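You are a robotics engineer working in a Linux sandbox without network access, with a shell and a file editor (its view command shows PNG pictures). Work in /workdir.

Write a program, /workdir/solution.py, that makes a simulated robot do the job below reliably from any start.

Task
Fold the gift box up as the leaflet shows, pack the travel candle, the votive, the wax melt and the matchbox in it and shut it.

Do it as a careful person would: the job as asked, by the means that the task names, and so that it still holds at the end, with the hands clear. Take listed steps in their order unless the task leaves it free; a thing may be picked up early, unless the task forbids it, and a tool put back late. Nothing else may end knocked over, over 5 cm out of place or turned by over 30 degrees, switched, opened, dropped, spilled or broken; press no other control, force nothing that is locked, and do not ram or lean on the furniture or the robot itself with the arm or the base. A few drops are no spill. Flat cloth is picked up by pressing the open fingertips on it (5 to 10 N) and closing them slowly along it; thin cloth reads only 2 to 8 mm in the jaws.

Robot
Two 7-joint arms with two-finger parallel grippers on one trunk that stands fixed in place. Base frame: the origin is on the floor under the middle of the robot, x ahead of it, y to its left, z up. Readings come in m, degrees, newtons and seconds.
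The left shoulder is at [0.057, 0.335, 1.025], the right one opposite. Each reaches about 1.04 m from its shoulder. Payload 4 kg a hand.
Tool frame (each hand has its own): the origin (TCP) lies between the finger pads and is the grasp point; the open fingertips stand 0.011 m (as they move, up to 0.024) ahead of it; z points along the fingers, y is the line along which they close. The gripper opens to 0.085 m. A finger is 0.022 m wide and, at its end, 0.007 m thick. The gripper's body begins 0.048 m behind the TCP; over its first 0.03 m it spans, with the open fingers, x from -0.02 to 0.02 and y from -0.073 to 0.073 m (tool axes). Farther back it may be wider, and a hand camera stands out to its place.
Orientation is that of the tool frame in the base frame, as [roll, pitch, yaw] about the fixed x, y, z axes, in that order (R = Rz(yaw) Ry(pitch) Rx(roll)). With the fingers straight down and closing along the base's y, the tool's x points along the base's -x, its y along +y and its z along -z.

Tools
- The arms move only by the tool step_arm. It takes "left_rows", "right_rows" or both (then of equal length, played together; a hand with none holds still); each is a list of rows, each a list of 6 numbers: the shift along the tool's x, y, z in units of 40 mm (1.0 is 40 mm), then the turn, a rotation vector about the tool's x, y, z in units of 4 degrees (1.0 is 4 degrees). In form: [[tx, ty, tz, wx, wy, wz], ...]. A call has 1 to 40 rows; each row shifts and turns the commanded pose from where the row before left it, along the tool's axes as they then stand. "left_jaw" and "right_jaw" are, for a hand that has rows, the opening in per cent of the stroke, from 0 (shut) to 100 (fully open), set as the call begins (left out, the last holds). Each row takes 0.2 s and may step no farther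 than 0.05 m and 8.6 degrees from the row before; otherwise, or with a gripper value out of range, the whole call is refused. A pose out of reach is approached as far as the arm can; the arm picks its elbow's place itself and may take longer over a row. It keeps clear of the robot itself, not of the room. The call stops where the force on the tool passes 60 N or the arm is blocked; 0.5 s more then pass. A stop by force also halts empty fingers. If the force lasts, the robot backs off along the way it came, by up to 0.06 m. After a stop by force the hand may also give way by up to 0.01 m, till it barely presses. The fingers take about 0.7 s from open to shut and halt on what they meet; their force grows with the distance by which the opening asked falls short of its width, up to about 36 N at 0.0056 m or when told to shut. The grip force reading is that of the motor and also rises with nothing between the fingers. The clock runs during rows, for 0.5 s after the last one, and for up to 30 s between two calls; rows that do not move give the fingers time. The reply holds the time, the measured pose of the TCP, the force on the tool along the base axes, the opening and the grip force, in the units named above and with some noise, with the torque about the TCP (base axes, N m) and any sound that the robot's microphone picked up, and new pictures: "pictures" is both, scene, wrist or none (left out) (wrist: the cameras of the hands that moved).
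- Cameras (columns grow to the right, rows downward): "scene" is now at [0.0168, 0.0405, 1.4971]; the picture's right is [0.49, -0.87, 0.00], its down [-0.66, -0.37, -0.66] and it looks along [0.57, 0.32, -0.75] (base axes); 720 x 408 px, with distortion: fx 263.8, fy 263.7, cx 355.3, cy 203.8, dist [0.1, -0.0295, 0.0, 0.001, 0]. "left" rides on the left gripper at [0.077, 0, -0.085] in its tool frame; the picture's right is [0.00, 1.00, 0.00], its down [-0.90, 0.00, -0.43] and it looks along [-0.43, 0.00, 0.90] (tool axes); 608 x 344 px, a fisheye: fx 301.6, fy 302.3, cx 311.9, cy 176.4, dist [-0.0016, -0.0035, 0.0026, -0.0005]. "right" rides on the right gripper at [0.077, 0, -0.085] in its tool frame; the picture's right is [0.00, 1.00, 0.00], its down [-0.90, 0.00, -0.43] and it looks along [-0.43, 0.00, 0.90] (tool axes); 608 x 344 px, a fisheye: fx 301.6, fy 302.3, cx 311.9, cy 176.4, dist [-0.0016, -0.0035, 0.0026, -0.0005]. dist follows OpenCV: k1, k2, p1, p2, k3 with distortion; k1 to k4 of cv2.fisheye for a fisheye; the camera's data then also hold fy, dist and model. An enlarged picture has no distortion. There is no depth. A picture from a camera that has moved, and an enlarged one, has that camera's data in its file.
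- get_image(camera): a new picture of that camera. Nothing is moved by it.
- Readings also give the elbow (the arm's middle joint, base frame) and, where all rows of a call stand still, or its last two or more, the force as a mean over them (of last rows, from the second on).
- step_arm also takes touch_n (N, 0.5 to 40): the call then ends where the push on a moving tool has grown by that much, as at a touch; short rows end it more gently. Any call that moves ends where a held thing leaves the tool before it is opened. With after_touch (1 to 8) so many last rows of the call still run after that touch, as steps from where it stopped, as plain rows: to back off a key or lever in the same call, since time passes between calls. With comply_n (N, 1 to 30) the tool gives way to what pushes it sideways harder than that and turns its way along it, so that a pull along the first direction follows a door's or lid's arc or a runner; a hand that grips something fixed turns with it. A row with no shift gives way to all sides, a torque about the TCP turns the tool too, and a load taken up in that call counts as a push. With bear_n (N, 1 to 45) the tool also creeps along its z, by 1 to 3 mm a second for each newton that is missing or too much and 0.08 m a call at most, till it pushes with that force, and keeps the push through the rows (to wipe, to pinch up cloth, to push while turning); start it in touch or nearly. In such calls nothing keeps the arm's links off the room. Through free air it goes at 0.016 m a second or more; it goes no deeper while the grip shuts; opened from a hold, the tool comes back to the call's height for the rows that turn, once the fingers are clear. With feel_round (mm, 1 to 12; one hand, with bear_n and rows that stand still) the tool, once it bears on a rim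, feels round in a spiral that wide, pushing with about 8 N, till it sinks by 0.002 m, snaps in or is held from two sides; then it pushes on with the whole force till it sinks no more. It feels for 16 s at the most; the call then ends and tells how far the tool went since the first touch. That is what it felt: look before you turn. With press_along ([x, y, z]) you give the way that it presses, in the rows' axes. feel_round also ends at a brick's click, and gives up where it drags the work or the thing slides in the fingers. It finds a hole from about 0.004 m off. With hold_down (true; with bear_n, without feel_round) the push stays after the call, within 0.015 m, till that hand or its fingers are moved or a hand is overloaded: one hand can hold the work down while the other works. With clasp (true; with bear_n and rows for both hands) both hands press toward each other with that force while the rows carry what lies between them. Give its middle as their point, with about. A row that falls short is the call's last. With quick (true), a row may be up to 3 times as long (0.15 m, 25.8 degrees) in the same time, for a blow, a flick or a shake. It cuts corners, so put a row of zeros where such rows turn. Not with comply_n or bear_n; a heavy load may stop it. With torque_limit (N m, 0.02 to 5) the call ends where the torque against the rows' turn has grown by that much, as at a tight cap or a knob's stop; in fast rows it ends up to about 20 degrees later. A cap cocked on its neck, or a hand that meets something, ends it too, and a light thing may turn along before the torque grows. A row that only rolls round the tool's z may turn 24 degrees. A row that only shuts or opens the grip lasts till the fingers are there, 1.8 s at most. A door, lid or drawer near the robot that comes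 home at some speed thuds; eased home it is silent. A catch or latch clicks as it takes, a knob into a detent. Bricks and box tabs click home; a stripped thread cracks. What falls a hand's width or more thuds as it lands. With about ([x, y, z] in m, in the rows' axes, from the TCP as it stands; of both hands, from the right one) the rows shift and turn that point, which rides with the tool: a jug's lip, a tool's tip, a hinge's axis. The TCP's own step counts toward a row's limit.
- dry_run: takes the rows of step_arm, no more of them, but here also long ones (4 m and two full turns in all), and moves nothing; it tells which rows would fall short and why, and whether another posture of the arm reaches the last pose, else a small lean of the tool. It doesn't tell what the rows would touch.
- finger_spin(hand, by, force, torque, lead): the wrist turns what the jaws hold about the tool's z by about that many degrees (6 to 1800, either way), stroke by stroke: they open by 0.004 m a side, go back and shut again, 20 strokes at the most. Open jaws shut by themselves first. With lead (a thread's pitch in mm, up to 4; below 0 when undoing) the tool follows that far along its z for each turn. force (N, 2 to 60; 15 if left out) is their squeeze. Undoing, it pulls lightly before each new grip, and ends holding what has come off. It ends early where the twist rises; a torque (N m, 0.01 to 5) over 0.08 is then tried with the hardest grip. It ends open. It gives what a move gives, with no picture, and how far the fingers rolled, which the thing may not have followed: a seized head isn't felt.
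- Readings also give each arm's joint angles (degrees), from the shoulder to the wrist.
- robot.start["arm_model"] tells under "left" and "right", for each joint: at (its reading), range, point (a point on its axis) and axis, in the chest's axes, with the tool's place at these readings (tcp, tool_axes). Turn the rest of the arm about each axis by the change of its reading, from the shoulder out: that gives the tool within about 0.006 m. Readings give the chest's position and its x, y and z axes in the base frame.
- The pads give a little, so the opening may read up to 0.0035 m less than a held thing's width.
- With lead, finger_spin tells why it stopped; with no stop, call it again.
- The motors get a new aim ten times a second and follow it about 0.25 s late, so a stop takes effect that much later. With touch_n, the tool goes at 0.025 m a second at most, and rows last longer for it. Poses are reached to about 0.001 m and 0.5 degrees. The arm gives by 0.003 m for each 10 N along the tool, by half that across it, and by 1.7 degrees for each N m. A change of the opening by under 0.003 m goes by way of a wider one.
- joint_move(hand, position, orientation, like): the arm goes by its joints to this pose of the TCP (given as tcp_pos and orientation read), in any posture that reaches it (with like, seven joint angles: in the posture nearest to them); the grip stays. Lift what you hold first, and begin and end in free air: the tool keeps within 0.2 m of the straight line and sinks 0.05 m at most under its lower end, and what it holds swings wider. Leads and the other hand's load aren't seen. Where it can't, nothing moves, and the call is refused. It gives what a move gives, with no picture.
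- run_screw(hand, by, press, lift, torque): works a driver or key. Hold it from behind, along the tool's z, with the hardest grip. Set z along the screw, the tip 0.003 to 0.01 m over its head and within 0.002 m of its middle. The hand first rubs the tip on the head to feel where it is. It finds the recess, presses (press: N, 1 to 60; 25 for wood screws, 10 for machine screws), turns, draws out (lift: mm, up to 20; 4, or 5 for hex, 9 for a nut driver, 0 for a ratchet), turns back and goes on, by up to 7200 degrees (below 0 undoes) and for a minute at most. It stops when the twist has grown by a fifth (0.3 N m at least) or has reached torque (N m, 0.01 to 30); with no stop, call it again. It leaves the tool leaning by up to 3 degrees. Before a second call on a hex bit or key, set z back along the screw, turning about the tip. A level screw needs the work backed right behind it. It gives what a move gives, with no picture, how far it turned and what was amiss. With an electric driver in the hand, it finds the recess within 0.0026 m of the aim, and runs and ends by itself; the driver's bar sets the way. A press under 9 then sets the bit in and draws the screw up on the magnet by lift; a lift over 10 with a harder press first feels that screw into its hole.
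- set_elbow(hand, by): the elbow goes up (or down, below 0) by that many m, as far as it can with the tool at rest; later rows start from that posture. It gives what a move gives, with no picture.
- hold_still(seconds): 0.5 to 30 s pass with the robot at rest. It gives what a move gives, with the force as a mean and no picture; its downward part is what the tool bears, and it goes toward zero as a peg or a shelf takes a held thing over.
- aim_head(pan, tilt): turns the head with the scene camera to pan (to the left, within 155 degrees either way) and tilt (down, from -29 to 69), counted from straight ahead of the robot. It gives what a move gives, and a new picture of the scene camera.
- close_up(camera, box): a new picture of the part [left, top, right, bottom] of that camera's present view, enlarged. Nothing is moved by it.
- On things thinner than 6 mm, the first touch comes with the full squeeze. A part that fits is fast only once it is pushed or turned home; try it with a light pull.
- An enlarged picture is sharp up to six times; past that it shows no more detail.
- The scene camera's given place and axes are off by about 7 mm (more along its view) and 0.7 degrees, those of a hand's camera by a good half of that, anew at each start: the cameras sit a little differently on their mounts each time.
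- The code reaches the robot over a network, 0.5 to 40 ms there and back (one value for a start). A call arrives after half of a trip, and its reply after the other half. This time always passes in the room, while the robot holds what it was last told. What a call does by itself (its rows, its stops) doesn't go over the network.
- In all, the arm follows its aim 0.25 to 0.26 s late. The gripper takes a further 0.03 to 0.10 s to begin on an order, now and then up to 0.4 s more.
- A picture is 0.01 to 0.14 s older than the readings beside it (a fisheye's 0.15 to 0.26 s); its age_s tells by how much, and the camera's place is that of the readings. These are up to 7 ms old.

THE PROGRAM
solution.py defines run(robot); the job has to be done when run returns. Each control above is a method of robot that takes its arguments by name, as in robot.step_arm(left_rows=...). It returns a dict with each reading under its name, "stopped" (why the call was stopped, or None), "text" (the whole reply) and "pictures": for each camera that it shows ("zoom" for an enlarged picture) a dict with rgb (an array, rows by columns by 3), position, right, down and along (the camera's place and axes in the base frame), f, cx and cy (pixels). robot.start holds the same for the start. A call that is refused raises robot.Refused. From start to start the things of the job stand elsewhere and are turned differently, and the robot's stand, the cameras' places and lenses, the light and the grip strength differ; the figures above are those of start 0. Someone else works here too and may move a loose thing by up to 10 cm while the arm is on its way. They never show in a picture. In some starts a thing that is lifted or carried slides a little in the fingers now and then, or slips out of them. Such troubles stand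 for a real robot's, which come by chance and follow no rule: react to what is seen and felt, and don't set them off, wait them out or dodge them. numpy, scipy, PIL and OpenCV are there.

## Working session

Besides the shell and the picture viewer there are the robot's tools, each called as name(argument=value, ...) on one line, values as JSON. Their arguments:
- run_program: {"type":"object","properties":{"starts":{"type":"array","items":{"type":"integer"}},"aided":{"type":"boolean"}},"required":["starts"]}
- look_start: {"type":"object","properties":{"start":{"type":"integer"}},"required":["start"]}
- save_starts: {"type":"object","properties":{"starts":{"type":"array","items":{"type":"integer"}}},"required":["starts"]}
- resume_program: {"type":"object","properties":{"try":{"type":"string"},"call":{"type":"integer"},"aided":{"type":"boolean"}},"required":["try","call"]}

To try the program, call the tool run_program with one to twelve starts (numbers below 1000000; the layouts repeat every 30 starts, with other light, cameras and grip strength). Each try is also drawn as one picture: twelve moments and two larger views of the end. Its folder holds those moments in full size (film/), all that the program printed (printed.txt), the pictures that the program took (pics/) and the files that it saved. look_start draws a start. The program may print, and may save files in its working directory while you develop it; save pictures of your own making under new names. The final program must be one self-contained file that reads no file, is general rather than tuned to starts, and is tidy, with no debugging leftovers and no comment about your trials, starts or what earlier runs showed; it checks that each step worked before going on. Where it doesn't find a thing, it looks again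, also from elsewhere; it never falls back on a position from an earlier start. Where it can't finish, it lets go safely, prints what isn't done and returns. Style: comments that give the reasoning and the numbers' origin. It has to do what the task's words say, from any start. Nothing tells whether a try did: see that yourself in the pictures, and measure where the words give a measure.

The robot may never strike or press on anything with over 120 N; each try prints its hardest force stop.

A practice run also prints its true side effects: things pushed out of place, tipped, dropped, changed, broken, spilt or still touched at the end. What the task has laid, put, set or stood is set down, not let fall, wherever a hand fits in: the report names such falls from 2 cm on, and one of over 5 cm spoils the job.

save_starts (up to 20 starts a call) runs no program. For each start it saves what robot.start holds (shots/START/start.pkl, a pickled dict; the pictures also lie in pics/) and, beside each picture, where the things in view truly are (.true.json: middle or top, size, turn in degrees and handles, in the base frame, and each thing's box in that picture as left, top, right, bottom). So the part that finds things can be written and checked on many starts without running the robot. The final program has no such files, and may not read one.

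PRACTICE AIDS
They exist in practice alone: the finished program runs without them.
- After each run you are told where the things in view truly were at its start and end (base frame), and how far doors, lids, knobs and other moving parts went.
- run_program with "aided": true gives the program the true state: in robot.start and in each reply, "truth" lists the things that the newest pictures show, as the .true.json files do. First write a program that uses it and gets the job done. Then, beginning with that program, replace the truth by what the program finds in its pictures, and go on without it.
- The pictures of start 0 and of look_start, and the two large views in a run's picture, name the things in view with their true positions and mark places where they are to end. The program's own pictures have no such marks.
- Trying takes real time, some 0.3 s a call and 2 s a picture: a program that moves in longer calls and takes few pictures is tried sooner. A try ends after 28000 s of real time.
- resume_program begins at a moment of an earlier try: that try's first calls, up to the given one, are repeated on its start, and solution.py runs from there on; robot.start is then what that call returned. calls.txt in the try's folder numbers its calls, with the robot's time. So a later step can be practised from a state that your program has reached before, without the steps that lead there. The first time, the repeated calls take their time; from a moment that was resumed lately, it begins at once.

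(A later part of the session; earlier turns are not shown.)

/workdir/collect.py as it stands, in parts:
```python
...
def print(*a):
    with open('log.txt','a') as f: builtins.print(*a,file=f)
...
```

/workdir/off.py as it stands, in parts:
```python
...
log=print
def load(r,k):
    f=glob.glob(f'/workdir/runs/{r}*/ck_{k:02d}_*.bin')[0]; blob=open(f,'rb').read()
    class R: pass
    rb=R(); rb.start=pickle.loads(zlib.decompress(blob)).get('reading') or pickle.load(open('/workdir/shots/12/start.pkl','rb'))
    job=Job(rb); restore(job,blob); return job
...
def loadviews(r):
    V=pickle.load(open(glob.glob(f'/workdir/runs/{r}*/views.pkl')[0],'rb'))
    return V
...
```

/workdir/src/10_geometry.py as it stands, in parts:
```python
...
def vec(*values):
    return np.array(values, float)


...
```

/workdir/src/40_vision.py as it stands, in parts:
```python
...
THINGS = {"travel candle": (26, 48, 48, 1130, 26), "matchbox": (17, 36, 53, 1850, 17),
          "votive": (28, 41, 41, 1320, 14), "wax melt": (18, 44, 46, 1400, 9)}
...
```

```bash
cd /workdir; ./L 82 13 v 2>&1 | cut -c1-260 | head -60; cat off.py; cat L; cat dev.py
```

```text
/workdir/runs/073_start82
[401 702s] STEP 13 pack_next pack the travel candle
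[404 716s] set_elbow left
[410 723s] pick travel candle left ([306.9, 34.8, 739.9], [-2.9, 0.2], [0, 0, -195] 47.5
[413 734s] set_elbow left
[416 735s] look2 0.92 at [657 77 185] err [2.2 -3.7] 0.4 front=86/89 top=86/89 inner=92 back=42/39 lid=20 flap=65/58 LS=91/89 LW=95/92 LFE=89 LBE=89 RS=89 RW=92 RFE=89 RBE=87/91
[420 739s] look2 0.87 at [786 15 181] err [1 -4.1] -0.8 front=86/89 top=86/89 inner=92 back=41 lid=22 flap=65/58 LS=90 LW=95/92 LFE=89 LBE=89 RS=89 RW=92 RFE=89 RBE=87/91
[420 739s] FAILED Failed('found no free way for the arms' travel:949 < carry:1725 < put_in:1789 < pack:1818 < pack_next:2056 < attempt:2113 < run:2233
import sys,glob,pickle,zlib,time,os
os.chdir('/tmp')
exec(''.join(open(f).read()+'\n' for f in sorted(glob.glob('/workdir/src/*.py')))+open('/workdir/dev.py').read())
log=print
def load(r,k):
    f=glob.glob(f'/workdir/runs/{r}*/ck_{k:02d}_*.bin')[0]; blob=open(f,'rb').read()
    class R: pass
    rb=R(); rb.start=pickle.loads(zlib.decompress(blob)).get('reading') or pickle.load(open('/workdir/shots/12/start.pkl','rb'))
    job=Job(rb); restore(job,blob); return job
def topmap(job,frames=(),extra=None):
    sc=job.scene; g=sc.ground; im=np.zeros(g.room.shape+(3,),'uint8'); im[g.room>0]=90; im[g.room>22]=130
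    k=3; im=cv2.resize(im,None,fx=k,fy=k,interpolation=cv2.INTER_NEAREST)
    def dots(p,c):
        for q in ((p[:,:2]-g.grid[0,0,:2])/5*k).astype(int): cv2.circle(im,(int(q[1]),int(q[0])),1,c,-1)
    dots(g.points,(200,0,0)); dots(sc.card.points(),(255,150,150))
    for t in sc.things.values(): dots(t.points(),(255,255,0))
    for f in frames: dots(placed(f,FLAT_OUTLINE),(0,255,0))
    if extra is not None: dots(extra,(0,200,255))
    return im[::-1,::-1][100:900]
def loadviews(r):
    V=pickle.load(open(glob.glob(f'/workdir/runs/{r}*/views.pkl')[0],'rb'))
    return V
def mk(d): return View({**d['pic'],'rgb':cv2.imdecode(d['pic']['rgb'],1)},d['cam'],d['mount'],d['error'].copy(),d['bulk'])
def overlay(v,card):
    im=np.array(v.picture['rgb']).copy(); im[v.hidden]=im[v.hidden]//2+np.array([0,0,80],'uint8')
    e=v.pink^ndimage.binary_erosion(v.pink); im[e]=(0,255,0)
    m,px=v.drawn(card); ch=v.outline_points(card)
    for p,c in zip(px,ch): cv2.circle(im,(int(round(p[0])),int(round(p[1]))),1 if c else 0,(255,255,0) if c else (0,0,255),-1)
    return im
def sheet(ims,cols,w=600):
    ims=[cv2.resize(i,(w,int(w*.567)),interpolation=cv2.INTER_AREA) for i in ims]
    while len(ims)%cols: ims.append(ims[0]*0)
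    cv2.imwrite('/workdir/pics/m.png',np.vstack([np.hstack(ims[i:i+cols]) for i in range(0,len(ims),cols)])[...,::-1])
#!/bin/bash
# usage: L start [first step] [v] -> lines of the newest log of that start
d=$(ls -d /workdir/runs/*_start$1 | tail -1); echo $d
( if [ -n "$2" ] && grep -q "STEP $2 " $d/log.txt; then sed -n "/STEP $2 /,\$p" $d/log.txt; elif [ -n "$2" ] && [ "$2" != 0 ]; then tail -n 8 $d/log.txt; else cat $d/log.txt; fi ) | ( if [ "$3" = v ]; then cat; else grep -v "look1\|elbow\|preview"; fi ) | sed 's/array(//g;s/)//g;s/  */ /g;s/\[ /[/g;s/ \]/]/g;s/\.\([] ,]\)/\1/g' | cut -c1-330; tail -n 3 $d/printed.txt


import builtins, pickle, time, traceback, zlib, base64, os
np.set_printoptions(suppress=True, precision=1, linewidth=200)
def log(*a):
    with open('log.txt','a') as f: builtins.print(f'[{ROBOT.n} {ROBOT.time:.0f}s]' if ROBOT else '',*a,file=f)
ROBOT=None
TRUE_NAME={'front wall':'front','wall top':'top','inner wall':'inner','back wall':'back','lid flap':'flap','left lid wing':'left wing','right lid wing':'right wing'}
TRUTH={}
def note(r):
    tr=r.get('truth') or []
    if isinstance(tr,dict): tr=tr.get('things',tr)
    fresh={t['name']:t for t in tr}; TRUTH.update(fresh); return fresh
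def true_values(T):
    v={TRUE_NAME.get(n[9:],n[9:]):t['now'] for n,t in T.items() if 'now' in t and n.startswith('gift box')}
    b=T.get('gift box')
    if b: v.update(x=b['centre'][0]*1000,y=b['centre'][1]*1000,z=740.,yaw=b['yaw'],base=-b['tilt'])
    return v
def abbr(n): return n if ' ' not in n else ''.join(w[0] for w in n.split()).upper()
def short(v): return ' '.join(f"{abbr(n)}={a:.0f}" for n,a in v.items())
def versus(card):
    t=true_values(TRUTH); out=[]
    if 'x' in t: out.append(f"at {card.frame()[[0,1,3]].round()} err {local(card.frame(),(t['x'],t['y'],740))[:2]} {wrap(t['yaw']-card['yaw']):.1f}")
    else: out.append(f"at {card.frame()}")
    out+=[f"{abbr(n)}={card[n]:.0f}"+(f"/{t[n]:.0f}" if n in t and abs(t[n]-card[n])>2.5 else '') for n in PANELS if abs(card[n])>2 or abs(t.get(n,0))>2]
    return ' '.join(out)
VIEWS=[]
def spy(robot):
    class R:
        def __getattr__(s,n):
            f=getattr(robot,n)
            if not callable(f) or n=='Refused': return f
            def call(**k):
                r=f(**k); s.n+=1; s.fresh=note(r) or s.fresh; s.time=r.get('time',s.time)
                for l in r['text'].split('\n'):
                    if l.startswith('heard') or 'out of reach' in l and n!='set_elbow': log('   ',l[:150])
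                if n in('set_elbow','joint_move'): log('    '+n,k['hand'])
                for h in HANDS:
                    if f'{h}_joint angles' in r and (r[f'{h}_joint angles'][5]<0)!=s.flip[h]: s.flip[h]^=True; log('    FLIP',h,r[f'{h}_joint angles'],[f.name for f in traceback.extract_stack()][-6:-1])
                if r.get('stopped') and 'changed' not in r['stopped']: log('    STOP',r['stopped'][:150])
                return r
            return call
    r=R(); r.n=0; r.flip=dict.fromkeys(HANDS,False); r.fresh=note(robot.start); r.time=robot.start['time']; return r
_view=Scene.view
def view(self,camera,picture=None):
    v=_view(self,camera,picture); P=dict(v.picture); P['rgb']=cv2.imencode('.png',np.asarray(P['rgb']))[1]
    VIEWS.append(dict(n=self.robot.n,cam=camera,pic=P,mount=v.mount,error=v.error.copy(),bulk=np.vstack([self.arms.spheres(h) for h in HANDS]),truth=dict(TRUTH),fresh=list(self.robot.fresh),card=self.card and dict(self.card.values)))
    return v
Scene.view=view
def hook(cls,name,after):
    f=getattr(cls,name)
    def g(self,*a,**k):
        t=time.process_time(); r=f(self,*a,**k); after(self,r,time.process_time()-t,*a,**k); return r
    setattr(cls,name,g)
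def things_text(sc):
    return ' '.join(f"{abbr(n)}{(vec(*TRUTH[n]['centre'])*1000-t.foot)[:2] if n in TRUTH else t.foot[:2]}" for n,t in sc.things.items())
hook(Scene,'look',lambda s,r,t,cams,changed=None:log(f"  look{len(cams)}{' preview' if len(cams)==3 and not changed and r>.7 else ''} {r:.2f}",versus(s.card)))
hook(Scene,'survey',lambda s,r,t:log(f"  survey {t:.1f}s",versus(s.card),things_text(s)))
hook(Scene,'calibrate',lambda s,r,t,h:log(f"  calib {r} {t:.1f}s",versus(s.card)))
hook(Stager,'working_place',lambda s,r,t,f:log(f"  stageplan {t:.1f}s goal",r,[round(s.margin(r,x)) for x in f]))
hook(Handler,'pick',lambda s,r,t,name,hand,*a:log(f"  pick {name} {hand}",r and (r[0].foot,name in TRUTH and (vec(*TRUTH[name]['centre'])*1000-r[0].foot)[:2],r[1][3:]),round(s.arms.width(hand),1)))
hook(Handler,'set_down',lambda s,r,t,hand,thing,grasp,foot,turned:log(f"  set_down {thing.name} {foot} high {r}"))
hook(Handler,'find_again',lambda s,r,t,name,hand:log(f"  find_again {name}",things_text(s.scene)))
hook(Job,'take_hold',lambda s,r,t,fold,c:log(f"  hold {t:.1f}s worker {r.hand} cam {r.camera} margin {LAST[0]:.0f} holder",local(r.frame(),s.arms.tip(other(r.hand))),s.arms.stance(other(r.hand))[3:],s.arms.force(other(r.hand))))
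LAST=[0]
hook(Fold,'plan',lambda s,r,t,*a:LAST.__setitem__(0,r[0]))
def state(job):
    sc=job.scene; w=sc.wide; g=dict(sc.ground.__dict__); g.pop('view'); grid=g.pop('grid')
    return zlib.compress(pickle.dumps(dict(errors=sc.errors,card=sc.card.values,folds=[f.task for f in job.folds],calibrated=sc.calibrated,opening=job.arms.opening,ground=g,reading={k:v for k,v in job.arms.reading.items() if k not in ("pictures","truth")},
        things={n:(t.foot,t.heading) for n,t in sc.things.items()},packed={n:(t.foot,t.heading) for n,t in sc.packed.items()},
        wide={**w.picture,'rgb':cv2.imencode('.jpg',np.asarray(w.picture['rgb']))[1]})))
def restore(job,blob):
    d=pickle.loads(zlib.decompress(blob)); sc=job.scene
    sc.errors=d['errors']; sc.card=Card(d['card']); sc.errors={k:v[:6] for k,v in sc.errors.items()}; sc.calibrated=d.get('calibrated',[]); by={f.task:f for f in job.folds}; job.folds=[by[t] for t in d.get('folds',by)]; job.arms.opening=d['opening']; job.arms.resync(*HANDS)
    sc.things={n:Thing(n,*v) for n,v in d['things'].items()}; sc.packed={n:Thing(n,*v) for n,v in d['packed'].items()}
    sc.wide=View({**d['wide'],'rgb':cv2.imdecode(d['wide']['rgb'],1)},'scene',np.eye(3),sc.errors['scene'],np.zeros((0,4)))
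    g=sc.ground=TableMap.__new__(TableMap); g.__dict__.update(d['ground']); g.view=sc.wide; g.grid=plane_grid(vec(500,-100,g.level),900,5.)
    job.stager=Stager(sc,job.handler)
RESUME=None; UNTIL=99; EXPERIMENT=None
def run(robot):
    global ROBOT
    robot=ROBOT=spy(robot); job=Job(robot); first=0; steps=job.steps()
    if RESUME: first,robot.n,blob=RESUME; restore(job,base64.b64decode(blob))
    try:
        if EXPERIMENT: EXPERIMENT(job)
        else:
          for k,step in list(enumerate(steps))[first:UNTIL]:
            log('STEP',k,step.__name__,job.left_to_do()[0]); job.attempt(step)
            open(f'ck_{k+1:02d}_{robot.n}.bin','wb').write(state(job))
          log('ALL DONE')
    except Exception as e:
        log('FAILED',repr(e)[:150],' < '.join(f'{f.name}:{f.lineno}' for f in traceback.extract_tb(e.__traceback__)[::-1] if f.name!='g'))
        if job.scene.ground and job.scene.ground.points is not None: open(f'ck_99_{robot.n}.bin','wb').write(state(job))
    pickle.dump(VIEWS,open('views.pkl','wb'))
    if not EXPERIMENT: job.withdraw()
def tracer(job,names,cams=('zoom',)):
    """log the true state after every move"""
    sc,arms=job.scene,job.arms
    def trace(tag=''):
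        seen={}
        for c in cams:
            sc.close_up(placed(sc.card.frame(),(0,30,30)),170) if c=='zoom' else sc.view(c)
            seen.update(ROBOT.fresh)
        t=true_values(TRUTH); f=true_values(seen); F=vec(t['x'],t['y'],740,t['yaw']); R=turn_about(UP,F[3])
        log(tag,' '.join(f"{h[0].upper()}{local(F,arms.tip(h))}F{(arms.force(h)@R).round()}" for h in HANDS if arms.tip(h)[2]<900),f"w{arms.width('left'):.1f},{arms.width('right'):.1f} g{max(arms.reading[h+'_gripper_force'] for h in HANDS if arms.width(h)>=max(map(arms.width,HANDS))):.0f}",
            ' '.join(f"{abbr(n)}={t[n]:.0f}"+'?'*(n not in f) for n in names if n in t),'box',local(sc.card.frame(),F[:3])[:2],round(wrap(F[3]-sc.card['yaw']),1))
    return trace
def traced(job,cls,names,cams=('zoom',),meth='work'):
    trace=tracer(job,names,cams); w=getattr(cls,meth); m=Arms.move
    def work(self,*a,**k):
        def move(s,*a,**k):
            r=m(s,*a,**k); fr=[f for f in traceback.extract_stack() if f.name not in('move','go','shift','g','bear','touch','grip','lift')][-1]; trace(f'{fr.name}:{fr.lineno}'); return r
        Arms.move=move
        try: return w(self,*a,**k)
        finally: Arms.move=m
    setattr(cls,meth,work)
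```

```bash
cd /workdir; cat src/70_* src/90_*
```

```text
# ---------------------------------------------------------------------------------------------
# Keeping track of the table, the box and the things
# ---------------------------------------------------------------------------------------------

USUAL_TABLE = 740.0  # only the first guess at its height; pictures and a touch correct it
TALLEST = 320.0  # until the table is mapped, the hands stay this high over it
# Stances that take the arms out of the scene camera's sight, tried in turn.
OUT_OF_SIGHT = [{"left": (360, 600), "right": (150, -730)}, {"left": (150, 730), "right": (360, -600)}]


class Scene:
    """What the robot knows of the room, and the looking that keeps it up to date."""

    def __init__(self, robot, arms):
        self.robot, self.arms = robot, arms
        self.errors = {camera: np.zeros(6) for camera in (*HANDS, "scene")}
        self.card = self.ground = self.wide = None
        self.things, self.packed = {}, {}
        self.calibrated = []

    def view(self, camera, picture=None):
        if picture is None:
            picture = self.robot.get_image(camera=camera)["pictures"][camera]
        mount = np.eye(3) if camera == "scene" else self.arms.measured(camera)[1]
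        blockers = [self.arms.spheres(hand) for hand in HANDS]
        return View(picture, camera, mount, self.errors[camera], np.vstack(blockers))

    def close_up(self, centre, half):
        """The scene camera's view of that many mm to either side of a point."""
        rows, columns = self.wide.labels.shape
        wide = min(self.wide.picture["f"] * half / np.linalg.norm(centre - self.wide.eye()) * 1.15, columns / 2)
        size = vec(wide, min(0.6 * wide, rows / 2))
        middle = self.wide.project(centre).clip(size, vec(columns, rows) - size)
        box = np.r_[middle - size, middle + size].round().astype(int).tolist()
        return self.view("scene", self.robot.close_up(camera="scene", box=box)["pictures"]["zoom"])

    def planner(self, card=None, without=None):
        """A planner that avoids the fixed things, the loose ones but one, and the card if given."""
        things = [thing.points() for name, thing in {**self.things, **self.packed}.items() if name != without]
        return Planner(self.arms, self.card["z"], np.vstack([self.ground.points, *things] + ([card.points()] if card else [])))

    def survey(self):
        """Find the blank, the four things and the room that the table leaves."""
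        pan, tilt = self.arms.reading["head pan, tilt"]
        table, doubt = (self.card["z"], 0.01) if self.card else (USUAL_TABLE, 20)
        planner = self.planner() if self.card else Planner(self.arms, table + TALLEST - 100, np.zeros((1, 3)))
        for parks, aside in zip(OUT_OF_SIGHT * 3, (0, 0, 35, -35, 70, -70)):
            planner.travel({hand: stance((x, y, table + TALLEST), np.sign(y) * 90) for hand, (x, y) in parks.items()})
            if aside:
                self.robot.aim_head(pan=pan + aside, tilt=min(tilt, 50))
            self.wide = self.view("scene")
            self.card = find_blank(self.wide, table, doubt)
            if self.card is None:
                continue
            self.ground = TableMap(self.wide, self.card)
            self.things = {}
            if self.search_things(THINGS):
                self.ground.complete(self.things.values())
                return
        raise Failed("could not find the blank" if self.card is None else
                     "could not find the " + ", ".join(name for name in THINGS if name not in self.things))

    def search_things(self, names):
        """Look for things in close-ups all round the box; True if all were found."""
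        middle, missing = self.card.points().mean(0) * (1, 1, 0) + UP * self.card["z"], list(names)
        for shift, half in [(0 * UP, 480)] + [(toward(angle) * 300, 330) for angle in range(0, 360, 60)]:
            view = self.close_up(middle + shift, half)
            for name in list(missing):
                thing = find_thing(view, name, self.ground, middle + shift, half + 70, 2.0)
                if thing:
                    self.things[name] = thing
                    missing.remove(name)
            if not missing:
                return True
        return False

    def notice_moved_things(self, view):
        """Someone else may move a thing by up to 100 mm."""
        for name, known in self.things.items():
            thing = find_thing(view, name, self.ground, known.foot, 130, 2.0)
            if thing and np.linalg.norm(thing.foot - known.foot) > 20:
                self.things[name] = thing

    def calibrate(self, hand):
        """Fit a hand camera's mount, and the scene camera's, to views of the flat blank from three sides."""
        for _ in range(3):
            views = []
            heading = azimuth(self.card.frame()[:3] - SHOULDER * MIRROR[hand])
            planner = self.planner()
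            for side, height in ((90, 200), (-90, 170), (0, 130)):
                middle = placed(self.card.frame(), (0, 40, height))
                poses = np.array([stance(middle - toward(heading) * back, heading + side, tilt, heading + 180)
                                  for back in range(30, 330, 30) for tilt in (0, 25)])
                margins = [planner.sweep(hand, [pose])[0] for pose in poses]
                planner.travel({hand: poses[np.argmax(np.minimum(margins, 6))]}, {hand: 0})
                self.arms.grip(hand, 0, wait=1)
                views.append(self.view(hand))
            self.card = self.refound(views[-1:])
            if not self.calibrated:
                self.feel_height(hand)
            planner.park(hand)
            views.append(self.close_up(placed(self.card.frame(), (0, 50, 0)), 300))
            self.card = self.refound(views[-1:])
            # A view from before someone moved the blank would spoil the fit.
            if all(np.linalg.norm((self.refound([view]).frame() - self.card.frame())[:2]) < 35 for view in views):
                self.card, share, _ = fitted(self.card, views, dict(x=20, y=20, yaw=5), self.errors)
                if share > 0.8:
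                    self.calibrated.append(hand)
                    return
                self.errors[hand][:] = self.errors["scene"][:] = 0
        raise Failed("the pictures of the blank do not agree")

    def feel_height(self, hand):
        """A touch on the blank gives the table's height."""
        arms, planner = self.arms, self.planner()
        spots = [spot for spot in placed(self.card.frame(), [(x, y, 30) for x in (-30, 30) for y in (-30, 20, 150)])
                 if self.ground.at(self.ground.room, spot) > 15]
        poses = np.array([stance(spot, camera) for spot in spots for camera in range(0, 360, 45)])
        planner.travel({hand: planner.best_stance(hand, poses, arms.spheres(other(hand)))[1]})
        if not arms.touch(hand, -UP * 55):
            raise Failed("felt no table under the blank")
        self.card = self.card.changed({"z": arms.tip(hand)[2] - THICK})
        arms.lift(hand)

    def refound(self, views, trial=None):
        """The card, which may have been moved by a hand's width."""
        trial = trial or self.card
        card, share, _ = fitted(trial, views, dict(x=15, y=15, yaw=5))
        if share > 0.75:
            return card
        for reach, step in ((120, 15), (60, 8), (24, 4)):
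            for name, scale in (("x", 1), ("y", 1), ("yaw", 0.4)):
                trial = scanned(trial, views, name, trial[name] + np.arange(-reach, reach + 1, step) * scale, 0)
        trial, trial_share, _ = fitted(trial, views, dict(x=15, y=15, yaw=8))
        return trial if trial_share > share + 0.15 else card

    def look(self, cameras, fold=None):
        """Fit the card to new pictures. If a fold has just been tried, its panels may stand at any angle."""
        middle = self.card.points().mean(0)
        views = [self.close_up(middle, 330) if camera == "scene" else self.view(camera)
                 for camera in cameras if camera in (*self.calibrated, "scene")]
        card, share = self.refitted(self.card, views, fold)
        if share < 0.65:
            if "scene" not in cameras:
                views.append(self.close_up(middle, 330))
            trials = [self.refitted(self.refound(views, trial), views, fold) for trial in (self.card, card)]
            card, share = max((card, share), *trials, key=lambda fit: fit[1])
        self.card = card
        for view in views:
            if view.camera == "scene":
                self.notice_moved_things(view)
        return share

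    @staticmethod
    def refitted(card, views, fold):
        # Panels that stand free can give by a few degrees; flat ones lie on the table.
        spread = dict(x=6, y=6, yaw=3, **{name: 3 for name in PANELS if abs(card[name]) > 2})
        if fold:
            spread.update(dict.fromkeys(fold.result, 5))
            mishap = max(map(card.changed, fold.mishaps), key=lambda outcome: agreement(outcome, views))
            outcomes = [fitted(outcome, views, spread)[0] for outcome in (card.changed(fold.result), mishap)]
            card = max(outcomes, key=lambda outcome: agreement(outcome, views))
            for name in fold.least:
                card = scanned(card, views, name, range(-40 * (name in EARS_IN), 125, 8), 5)
        return fitted(card, views, spread)[:2]
# ---------------------------------------------------------------------------------------------
# The job
# ---------------------------------------------------------------------------------------------

class Job:
    def __init__(self, robot):
        self.arms = Arms(robot)
        self.scene = Scene(robot, self.arms)
        self.handler, self.stager = Handler(self.scene), None
        # In the leaflet's order.
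        self.folds = [side_crease(1), side_crease(-1), Ears(1), Ears(-1), Front(),
                      Back("raise the back wall", FLAP_EDGE - LID_HINGE, TRAY), LayBack(), flap_crease(), wing_crease(1), wing_crease(-1),
                      Back("stand the lid up again", FLAP_HINGE - LID_HINGE, {**LID_READY, "back": 9}), Shut()]

    def steps(self):
        return [self.find_things, self.prepare] + [self.fold_next] * (len(self.folds) - 1) + [self.pack_next] * len(SLOTS) + [self.fold_next]

    def left_to_do(self):
        folds = [fold.task for fold in self.folds]
        return folds[:-1] + [f"pack the {name}" for name in SLOTS if name not in self.scene.packed] + folds[-1:]

    def find_things(self):
        """A first look and touch correct the scene camera; the second look then maps the table truly."""
        scene = self.scene
        scene.survey()
        scene.calibrate(min(HANDS, key=lambda hand: np.linalg.norm(scene.card.frame()[:3] - SHOULDER * MIRROR[hand])))
        scene.survey()
        self.stager = Stager(scene, self.handler)

    def prepare(self):
        self.choose_side()
        self.stager.stage(self.folds)
        self.scene.calibrate(other(self.scene.calibrated[0]))

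    def choose_side(self):
        """Of a left and a right fold, the one that is in better reach comes first."""
        pair = self.folds[:2]
        if len({fold.task.replace("left", "right") for fold in pair}) == 1:
            self.folds[:2] = sorted(pair, key=lambda fold: -min(self.stager.margin(self.scene.card.frame(), fold), GOOD_MARGIN))

    def pack_next(self):
        if not self.scene.packed:
            self.stager.stage(self.folds)
        self.handler.pack(next(name for name in SLOTS if name not in self.scene.packed))

    def take_hold(self, fold, caution):
        """Hold the card down for a fold, with the working hand over its start."""
        scene, arms = self.scene, self.arms
        for attempt in range(5):
            self.stager.stage(self.folds)
            planned = fold.frame(scene.card)
            _, hand, camera, hold = fold.plan(scene.planner(), planned, caution)
            if hand is None:
                break
            holder, over = other(hand), np.r_[hold[:2], planned[2] + HOVER, hold[3:]]
            scene.planner(scene.card).travel({holder: over, hand: stances_placed(planned, fold.ways[camera][0])}, dict.fromkeys(HANDS, 0))
            for each in HANDS:
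                arms.level_elbow(each, 25)
            scene.look([*HANDS, "scene"])
            frame = fold.frame(scene.card)
            if np.linalg.norm(frame[:2] - planned[:2]) > 12 or abs(wrap(frame[3] - planned[3])) > 6:
                continue
            hold = stances_placed(vec(*frame[:3], frame[3] - planned[3]), moved(hold, -planned[:3]))
            arms.go(holder, [moved(hold, UP * 45), moved(hold, UP * 10)], step=20)
            arms.touch(holder, -UP * 16)
            arms.press(holder, fold.force, wait=6, hold_down=True)
            worker, before = Worker(scene, hand, frame, camera), scene.card
            # A last look tells whether the box was moved meanwhile. One camera alone may err by 5 mm.
            scene.card = fold.held(before)
            if attempt > 2 or scene.look([hand]) < 0.7 or np.linalg.norm(fold.frame(scene.card)[:2] - frame[:2]) < 12:
                scene.card = before
                return worker
            worker.release()
            scene.card = scene.card.changed({"base": 0})
        raise Failed("the arms can't both reach the box")

    def fold_next(self):
        self.choose_side()
        scene, fold = self.scene, self.folds[0]
        trouble, caution = "the card did not stay folded", 0.0
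        for _ in range(4):
            worker = self.take_hold(fold, caution)
            try:
                fold.work(worker)
                worker.relax()
                worker.release()
            except Blocked as stop:
                trouble = stop
                self.withdraw()
                caution += 15
            scene.look([*HANDS, "scene"], fold)
            if fold.done(scene.card):
                del self.folds[0]
                return
        raise Failed(trouble)

    def attempt(self, step):
        """Do a step. If an arm is stopped on the way, see where everything is and begin the step again."""
        for tries_left in (2, 1, 0):
            try:
                return step()
            except (Blocked, self.arms.robot.Refused):
                if not tries_left or self.stager is None:
                    raise
            self.withdraw()
            self.scene.look([*HANDS, "scene"])
            for name in SLOTS.keys() - self.scene.things.keys() - self.scene.packed.keys():
                self.handler.find_again(name, HANDS[0])

    def withdraw(self):
        """Set down whatever is held, let go and take both hands up."""
        arms = self.arms
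        for hand in HANDS * 2:  # one arm may have to wait until the other is out of its way
            try:
                arms.resync(hand)
                if arms.width(hand) > max(arms.opening[hand] + 2, 25):
                    arms.touch(hand, -UP * 200)
                if arms.width(hand) > THICK / 2 and (arms.width(hand) > arms.opening[hand] + 1 or arms.opening[hand] < 12):
                    arms.grip(hand, min(arms.width(hand) + 14, STROKE))
                if self.scene.card:
                    arms.lift(hand, self.scene.card["z"] + 130 - arms.tip(hand)[2])
            except (Failed, arms.robot.Refused) as trouble:
                print(f"The {hand} hand could not withdraw: {trouble}")


def run(robot):
    job = Job(robot)
    try:
        for step in job.steps():
            job.attempt(step)
    except (Failed, robot.Refused) as trouble:
        print(f"Stopped: {trouble}. Not done: {'; '.join(job.left_to_do())}.")
    job.withdraw()
```

```bash
cd /workdir; cat > t82.py <<'E'
exec(open('/workdir/off.py').read())
V=loadviews('073_start82')
for d in V[-8:]:
    p=d['pic']; pos=vec(*p['position'])*1000
    t=d['truth']
    print(d['n'],d['cam'],pos,'candle',vec(*t['travel candle']['centre'])*1000,'box',vec(*t['gift box']['centre'])*1000,t['gift box']['yaw'],d['fresh'][:0], d['bulk'][:3].round())
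print(V[-1]['truth']['travel candle'])
print(THINGS)
E
python3 t82.py; cat src/10_* src/20_*; ls runs/073_start82 runs/073_start82/film
```

```text
399 left [452.6 151.7 887.7] candle [305.  36. 753.] box [523.  51. 741.] -164.0 [] [[497.  61. 819.  11.]
 [493.  57. 821.  11.]
 [500.  69. 835.  13.]]
400 right [ 667.2 -176.   932.2] candle [305.  36. 753.] box [523.  51. 741.] -164.0 [] [[497.  61. 819.  11.]
 [493.  57. 821.  11.]
 [500.  69. 835.  13.]]
401 scene [  25.5  -29.7 1502.6] candle [305.  36. 753.] box [523.  51. 741.] -164.0 [] [[497.  61. 819.  11.]
 [493.  57. 821.  11.]
 [500.  69. 835.  13.]]
406 left [232.2  52.9 905.2] candle [305.  36. 753.] box [523.  51. 741.] -164.0 [] [[315.  72. 816.  11.]
 [295.  -3. 816.  11.]
 [315.  72. 834.  13.]]
415 left [541.9 102.7 894.6] candle [561.  32. 787.] box [655.  80. 741.] -175.0 [] [[587.  38. 800.  11.]
 [536.  23. 800.  11.]
 [587.  38. 818.  13.]]
416 scene [  25.6  -29.7 1502.6] candle [561.  32. 787.] box [655.  80. 741.] -175.0 [] [[587.  38. 800.  11.]
 [536.  23. 800.  11.]
 [587.  38. 818.  13.]]
419 left [682.3 126.5 894.4] candle [687.  53. 787.] box [785.  19. 741.] -180.0 [] [[714.  53. 800.  11.]
 [661.  49. 799.  11.]
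 [714.  53. 818.  13.]]
420 scene [  25.6  -29.7 1502.6] candle [687.  53. 787.] box [785.  19. 741.] -180.0 [] [[714.  53. 800.  11.]
 [661.  49. 799.  11.]
 [714.  53. 818.  13.]]
{'name': 'travel candle', 'centre': [0.687, 0.053, 0.787], 'size': [0.048, 0.048, 0.026], 'yaw': 83.0, 'tilt': 1, 'foot_top_z': [0.773, 0.8]}
{'travel candle': (26, 48, 48, 1130, 26), 'matchbox': (17, 36, 53, 1850, 17), 'votive': (28, 41, 41, 1320, 14), 'wax melt': (18, 44, 46, 1400, 9)}
"""Fold the gift box as its leaflet shows, pack the four things in it and shut it.

Lengths are in mm, angles in degrees and forces in N; the robot's metres are converted where they
come in. One hand holds the card down while the other, with shut fingers, folds it. A model of the
card is fitted to the pictures before and after every fold, and a model of the arms picks the hand
and the postures that reach the work without touching anything else.
"""
import itertools
import re

import cv2
import numpy as np
from scipy import ndimage
from scipy.sparse.csgraph import dijkstra
from scipy.spatial import cKDTree
from scipy.spatial.distance import cdist
from scipy.spatial.transform import Rotation

HANDS = ("left", "right")
EX, EY, UP = np.eye(3)


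class Failed(Exception):
    """A step that could not be done."""


class Blocked(Failed):
    """A move that the robot stopped, or could not finish."""


# ---------------------------------------------------------------------------------------------
# Geometry
# ---------------------------------------------------------------------------------------------

def vec(*values):
    return np.array(values, float)


def wrap(angle):
    return (angle + 180) % 360 - 180


def other(hand):
    return HANDS[hand == "left"]


def azimuth(v):
    return np.degrees(np.arctan2(v[..., 1], v[..., 0]))


def toward(angle):
    """The level unit vector with this azimuth."""
    a = np.radians(angle)
    return np.stack([np.cos(a), np.sin(a), 0 * a], -1)


def turn(rotation_vector):
    return Rotation.from_rotvec(np.radians(rotation_vector)).as_matrix()


def turn_about(axis, angle):
    return turn(np.multiply.outer(angle, axis))


def placed(frame, points):
    """Points given in a level frame (x, y, z, yaw), in the base frame."""
    return np.asarray(points, float) @ turn_about(UP, frame[3]).T + frame[:3]


def local(frame, points):
    return (np.asarray(points, float) - frame[:3]) @ turn_about(UP, frame[3])


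def along_outline(corners, spacing):
    """Points evenly spread along a closed polygon."""
    points = []
    for a, b in zip(corners, np.roll(corners, -1, 0)):
        n = max(1, round(np.linalg.norm(b - a) / spacing))
        points.append(a + np.outer((np.arange(n) + 0.5) / n, b - a))
    return np.vstack(points)


# A stance is a hand's pose as six numbers: the fingertips' place; the lean of the hand from the
# upright, as a level vector in degrees; and the azimuth of its camera side. A straight line
# between two stances never takes the wrist the long way round.

def stance(tip, camera, tilt=0.0, lean=0.0):
    return np.r_[tip, tilt * toward(lean)[:2], camera].astype(float)


def stances(tips, camera, tilt=0.0, lean=0.0):
    return np.array([stance(tip, camera, tilt, lean) for tip in tips])


def moved(pose, shift):
    return pose + np.r_[shift, 0, 0, 0]


def stances_placed(frame, poses):
    out = np.array(poses, float)
    out[..., :3] = placed(frame, out[..., :3])
    out[..., 3:5] = out[..., 3:5] @ turn_about(UP, frame[3])[:2, :2].T
    out[..., 5] += frame[3]
    return out


def leaning(lean):
    return turn(np.stack([-lean[..., 1], lean[..., 0], 0 * lean[..., 0]], -1))


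def tip_length(opening):
    """From the TCP to the fingertips: 11 mm when open, 24 when shut, on a 57.5 mm link's arc."""
    return np.sqrt(57.5 ** 2 - (opening / 2 - 5.7) ** 2) - 33


def tool_pose(pose, opening):
    """The TCP and the tool's axes of stances."""
    axes = leaning(pose[..., 3:5]) @ turn_about(UP, pose[..., 5]) * [1, -1, -1]
    return pose[..., :3] - axes[..., 2] * tip_length(opening), axes


def stance_of(tcp, axes, opening):
    z = axes[:, 2]
    lean = np.degrees(np.arccos(np.clip(-z[2], -1, 1))) * toward(azimuth(-z))[:2]
    return np.r_[tcp + z * tip_length(opening), lean, azimuth(leaning(lean).T @ axes[:, 0])]


def step_counts(way, step, turn_step):
    """How many steps of at most this size each leg of a way takes."""
    legs = np.diff(way, axis=0)
    steps = np.maximum(np.linalg.norm(legs[:, :3], axis=1) / step,
                       np.linalg.norm(legs[:, 3:], axis=1) / turn_step)
    return np.maximum(1, np.ceil(steps - 1e-6)).astype(int)


def subdivided(way, counts):
    """The stances after each step, without the first."""
    return np.vstack([np.linspace(a, b, n + 1)[1:] for a, b, n in zip(way, way[1:], counts)])


def sampled(way, step=25, turn_step=10):
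    way = np.array(way, float)
    if len(way) == 1:
        return way
    return np.vstack([way[:1], subdivided(way, step_counts(way, step, turn_step))])


# ---------------------------------------------------------------------------------------------
# The arms: reach and bulk
# ---------------------------------------------------------------------------------------------

# Link lengths from robot.start["arm_model"]. The right arm is the left one's mirror image.
SHOULDER = vec(60, 335, 1025)
UPPER_ARM, FOREARM, WRIST_TO_TCP = 421.0, 314.5, 309.5
MIRROR = {"left": vec(1, 1, 1), "right": vec(1, -1, 1)}
# The joints' ranges, less 10 to 20 degrees at the stops, at the straight elbow and at the
# straight wrist: near those the controller swings the elbow out.
JOINT_LOW = vec(-120, 8, -165, 20, -165, 16, -163)
JOINT_HIGH = vec(120, 115, 165, 138, 165, 112, 163)

# The hand as spheres (x, y, z, radius) in the tool frame, measured in the scene camera's close-ups.
HAND_BODY = np.array([
    (0, 0, -75, 37), (0, 0, -110, 42), (0, 0, -150, 48), (0, 0, -195, 48), (0, 0, -240, 50),
    (-30, 0, -100, 28), (79, 0, -94, 26), (50, 0, -105, 24), (48, 25, -150, 34),
    (48, -25, -150, 34)], float)
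FINGER_SPHERES = 4  # the first spheres of an arm, which are meant to touch the work


def hand_spheres(opening):
    half, tip = opening / 2, tip_length(opening)
    links = [(half + 3, tip - 12, 11), (half + 3, tip - 30, 13), (0.6 * half + 18, -34, 18),
             (0.3 * half + 39, -58, 22), (40, -80, 22)]
    fingers = [(0, side * y, z, radius) for y, z, radius in links for side in (1, -1)]
    return np.vstack([fingers, HAND_BODY])


def joint_angles(hand, tcp, axes):
    """The joints and the elbow's place for tool poses, with the elbow up as the controller has it."""
    mirror = MIRROR[hand]
    axes = axes * np.outer(mirror, mirror)
    wrist = tcp * mirror - axes[:, :, 2] * WRIST_TO_TCP
    span = np.linalg.norm(wrist - SHOULDER, axis=1, keepdims=True)
    out = (wrist - SHOULDER) / span
    up = UP - out * out[:, 2:]
    foot = np.minimum((UPPER_ARM ** 2 - FOREARM ** 2 + span ** 2) / (2 * span), UPPER_ARM)
    rise = np.sqrt(np.maximum(UPPER_ARM ** 2 - foot ** 2, 0))
    elbow = SHOULDER + out * foot + up / np.linalg.norm(up, axis=1, keepdims=True) * rise
    angles, link_axes = [], np.eye(3)[None]
    for link in (elbow - SHOULDER, wrist - elbow, axes[:, :, 2]):
        d = (link[:, None] @ link_axes)[:, 0]
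        roll = azimuth(d)
        bend = np.degrees(np.arctan2(np.hypot(d[:, 0], d[:, 1]), d[:, 2]))
        link_axes = link_axes @ turn_about(UP, roll) @ turn_about(EY, bend)
        angles += [roll, bend]
    angles.append(wrap(azimuth((axes[:, None, :, 0] @ link_axes)[:, 0]) - 180))
    return np.stack(angles, 1), elbow * mirror


def arm_spheres(hand, tcp, axes, opening, elbow):
    """Spheres round the hand, forearm and upper arm, for each of the tool poses."""
    hand_model = hand_spheres(opening)
    wrist = tcp - axes[:, :, 2] * WRIST_TO_TCP
    shoulder = SHOULDER * MIRROR[hand]
    links = [wrist + t * (elbow - wrist) for t in np.linspace(0, 1, 6)]
    links += [elbow + t * (shoulder - elbow) for t in (0.2, 0.4, 0.6)]
    centres = np.concatenate([tcp[:, None] + hand_model[:, :3] @ axes.transpose(0, 2, 1),
                              np.stack(links, 1)], 1)
    # The links are 92 mm thick; the rest allows for the elbow's own choice of place.
    radii = np.r_[hand_model[:, 3], 58, 58, 60, 63, 66, 70, 64, 58, 56]
    return np.concatenate([centres, np.broadcast_to(radii[:, None], (len(tcp), len(radii), 1))], 2)


def postures(hand, poses, opening=0.0):
    """For stances: the degrees to spare in the tightest joint, the spheres and the joints."""
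    tcp, axes = tool_pose(np.atleast_2d(poses), opening)
    joints, elbow = joint_angles(hand, tcp, axes)
    spare = np.minimum(joints - JOINT_LOW, JOINT_HIGH - joints).min(1)
    return spare, arm_spheres(hand, tcp, axes, opening, elbow), joints


def unwound(hand, pose, last_joint=None):
    """The same stance, with the camera's azimuth counted as the wrist's last joint turns."""
    tcp, axes = tool_pose(pose[None], 0)
    if last_joint is None:
        last_joint = joint_angles(hand, tcp, axes)[0][0, 6]
    wrist = tcp[0] - axes[0, :, 2] * WRIST_TO_TCP
    near = azimuth(wrist - SHOULDER * MIRROR[hand]) - last_joint * MIRROR[hand][1]
    return np.r_[pose[:5], near + wrap(pose[5] - near)]


def sphere_gap(spheres, others):
    """For each set of spheres, the least gap to the other spheres."""
    others = others.reshape(-1, 4)
    gaps = (cdist(spheres[..., :3].reshape(-1, 3), others[:, :3]) - others[:, 3]).min(1)
    return (gaps.reshape(spheres.shape[:-1]) - spheres[..., 3]).min(-1)


def point_gap(spheres, tree):
    """For each set of spheres, the least gap to a cloud of points; wide gaps count as 60 mm."""
    distance = tree.query(spheres[..., :3], distance_upper_bound=130)[0]
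    return np.minimum(distance - spheres[..., 3], 60).min(-1)


runs/073_start82:
calls.txt
ck_01_21.bin
ck_02_32.bin
ck_03_55.bin
ck_04_93.bin
ck_05_129.bin
ck_06_171.bin
ck_07_257.bin
ck_08_285.bin
ck_09_305.bin
ck_10_329.bin
ck_11_353.bin
ck_12_376.bin
ck_13_401.bin
ck_99_420.bin
film
film.png
log.txt
pics
printed.txt
solution.py
views.pkl

runs/073_start82/film:
00_0s.png
01_27s.png
02_59s.png
03_85s.png
04_126s.png
05_160s.png
06_231s.png
07_288s.png
08_429s.png
09_531s.png
10_695s.png
11_753s.png
```

```bash
cd /workdir; cat > tslide.py <<'E'
exec(open('/workdir/off.py').read())
import re
for r in sorted(glob.glob('/workdir/runs/*')):
    if not os.path.exists(r+'/views.pkl') or not os.path.exists(r+'/log.txt'): continue
    L=open(r+'/log.txt').read()
    if 'pick' not in L: continue
    picks=re.findall(r'\[(\d+) \d+s\]\s+pick (.*?) (left|right) (None|\()',L)
    try: V=pickle.load(open(r+'/views.pkl','rb'))
    except Exception as e: continue
    out=[]
    for n,name,hand,res in picks:
        if res=='None': out.append(f'{name[:4]}:None'); continue
        d=next((d for d in V if int(n)<d['n']<int(n)+9 and d['cam']==hand and name in d['fresh']),None)
        if d is None: out.append(f'{name[:4]}:-'); continue
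        t=d['truth'][name]; b=d['bulk'][:len(d['bulk'])//2] if hand=='left' else d['bulk'][len(d['bulk'])//2:]
        out.append(f"{name[:4]}:{t['foot_top_z'][0]*1000-740:.0f}/{b[:2,2].mean()-12-740:.0f}t{t['tilt']}")
    print(r[14:],' '.join(out))
E
python3 tslide.py; sed -n '/^THINGS/,$p' src/40_*
```

```text
044_start60 trav:-
044_start62 trav:0/61t0 wax :-
045_start60 trav:0/65t0 wax :0/72t0
045_start62 trav:0/64t0 wax :0/73t0
045_start72 trav:0/65t0 wax :0/74t0
047_start62 trav:0/63t0 wax :-
048_start60 trav:0/96t0
048_start61 voti:- wax :-
048_start62 trav:0/63t0 wax :-
048_start66 wax :- trav:0/65t0 voti:-
049_start60 trav:0/95t0
049_start61 voti:- wax :-
049_start62 trav:0/65t0 wax :-
049_start66 wax :- trav:- voti:-
053_start60 trav:0/94t0
053_start61 voti:-
053_start62 trav:0/62t0 wax :-
053_start66 wax :- voti:-
054_start60 trav:0/93t0
054_start61 voti:- wax :-
054_start62 trav:0/62t0 wax :-
054_start66 wax :- voti:- wax :0/92t0
055_start60 trav:0/93t0 trav:-
055_start61 voti:- wax :- voti:- matc:- matc:- matc:- matc:-
055_start62 voti:0/202t0 trav:0/65t0 wax :0/93t0 trav:- trav:- trav:- trav:-
055_start66 wax :- wax :0/69t0 voti:-
062_start60 matc:0/64t0 matc:45/48t0
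063_start60 trav:45/46t0 voti:49/48t1 wax :48/48t0 matc:0/64t0 matc:47/49t0
070_start61 voti:- wax :- wax :-
070_start62 voti:- trav:0/65t0 wax :- trav:- trav:48/49t0 voti:47/48t0 wax :51/51t1 matc:48/50t1
070_start64 trav:0/200t0 trav:- wax :0/66t0 trav:- trav:47/47t0 voti:- voti:46/46t0 wax :47/47t0 matc:0/65t0 matc:46/48t0
070_start66 wax :-
070_start67 wax :- trav:- wax :0/94t0 trav:-
070_start72 trav:0/67t0 wax :0/73t0 trav:0/65t0 wax :0/74t0 wax :0/94t0 trav:45/45t0 voti:0/65t0 voti:48/50t0 wax :47/48t0 matc:49/49t0
070_start75 trav:- wax :- wax :-
071_start61 voti:0/70t0 wax :- wax :-
071_start64 trav:0/199t0 trav:- wax :0/65t0 trav:-
071_start66 wax :- trav:0/69t0
071_start67 wax :- trav:- wax :0/92t0 trav:-
071_start75 trav:- wax :- wax :- wax :-
072_start66 wax :- trav:0/69t0 voti:-
072_start67 wax :- trav:- wax :0/93t0
072_start75 trav:- wax :- wax :0/95t0 wax :0/91t0
072_start79 trav:0/64t0 wax :0/92t0 wax :0/96t0
072_start82 trav:- trav:- wax :0/62t0 trav:0/91t0
072_start84 trav:0/96t0
072_start85 trav:0/92t0
073_start63 matc:- matc:- trav:46/47t0 voti:49/49t0 wax :47/47t0 matc:48/48t1
073_start66 wax :- trav:0/69t0 voti:- voti:- trav:48/48t0 voti:46/46t1 wax :45/45t0 matc:0/66t0 matc:46/47t0
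073_start67 wax :- trav:- wax :0/91t0 trav:48/48t0 voti:46/46t0 wax :46/47t0 matc:42/46t0
073_start75 trav:- wax :- wax :0/96t0 wax :-
073_start79 trav:0/64t0 wax :0/92t0 wax :- trav:- trav:44/45t0 voti:50/50t0 wax :45/46t0 matc:None matc:None matc:None matc:None
073_start82 trav:- trav:- wax :0/64t0 trav:0/93t0 trav:33/48t1
073_start84 trav:0/95t0 trav:- trav:- trav:49/49t0 voti:50/49t0 wax :47/47t0 matc:45/47t0
073_start85 trav:0/93t0 trav:44/44t0 voti:0/66t0 voti:48/48t0 wax :48/48t0 matc:0/65t0 matc:48/49t0
THINGS = {"travel candle": (26, 48, 48, 1130, 26), "matchbox": (17, 36, 53, 1850, 17),
          "votive": (28, 41, 41, 1320, 14), "wax melt": (18, 44, 46, 1400, 9)}


class Thing:
    """A thing to pack: the middle of its foot, and the azimuth of its length."""

    def __init__(self, name, foot, heading=0.0):
        self.name, self.foot, self.heading = name, foot, heading
        self.height, self.width, self.length = THINGS[name][:3]
        self.round = name != "matchbox"
        self.radius = (self.length if self.round else np.hypot(self.width, self.length)) / 2

    def middle(self):
        return self.foot + UP * self.height / 2

    def points(self, heights=(0.4, 1)):
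        corners = vec((1, 1, 0), (1, -1, 0), (-1, -1, 0), (-1, 1, 0)) * (self.length, self.width, 0) / 2
        rim = toward(np.arange(0, 360, 22.5)) * self.radius if self.round else np.vstack([corners, along_outline(corners, 9)])
        rim = np.vstack([rim, rim * 0.5])
        return np.vstack([placed((*self.foot, self.heading), rim + UP * self.height * h) for h in heights])


def find_thing(view, name, ground, near, within, spacing=1.5):
    """The thing whose foot is about as high as near and within that far of it; None if it isn't seen."""
    height, width, _, area, level = THINGS[name]
    grid = plane_grid(near + UP * level, within + 45, spacing)
    labels, size = view.sample(view.labels, grid), round(8 / spacing) | 1
    # Where the votive's yellow blurs into the grey table, it has the candle's colour.
    near_votive = depth_in(closed(labels != LABEL["votive"], size)) < 4 / spacing
    labels[near_votive & (labels == LABEL["travel candle"])] = LABEL["votive"]
    own = ndimage.binary_fill_holes(closed(labels == LABEL[name], size))  # over the lettering
    patches, count = ndimage.label(~closed(~own, size))
    found = []
    for number, box in enumerate(ndimage.find_objects(patches), 1):
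        cells = grid[box][patches[box] == number]
        middle = cells.mean(0)
        ray = view.eye() - middle
        sides = width * 2 * (height - level) * np.hypot(*ray[:2]) / ray[2]
        misfit = abs(np.log(len(cells) * spacing ** 2 / (area + sides)))
        if misfit > 0.4 or np.linalg.norm(middle[:2] - near[:2]) > within:
            continue
        spreads, directions = np.linalg.eigh(np.cov(cells[:, :2].T))
        ring = middle + toward(np.arange(0, 360, 15)) * 55
        # Bare table round it tells it from the pieces of the other kit, some of which have its colour.
        if spreads[1] > 5 * spreads[0] or ground.at(ground.open_ground, ring).mean() < 0.35:
            continue
        (x, y), (a, b), angle = cv2.minAreaRect(cells[:, :2].astype(np.float32))
        heading = angle + 90 * (b > a)
        if name == "matchbox":
            middle = vec(x, y, middle[2])
        found.append((misfit + np.linalg.norm(middle - near) / 1500, Thing(name, middle - UP * level, heading)))
    return min(found, key=lambda pair: pair[0])[1] if found else None
```

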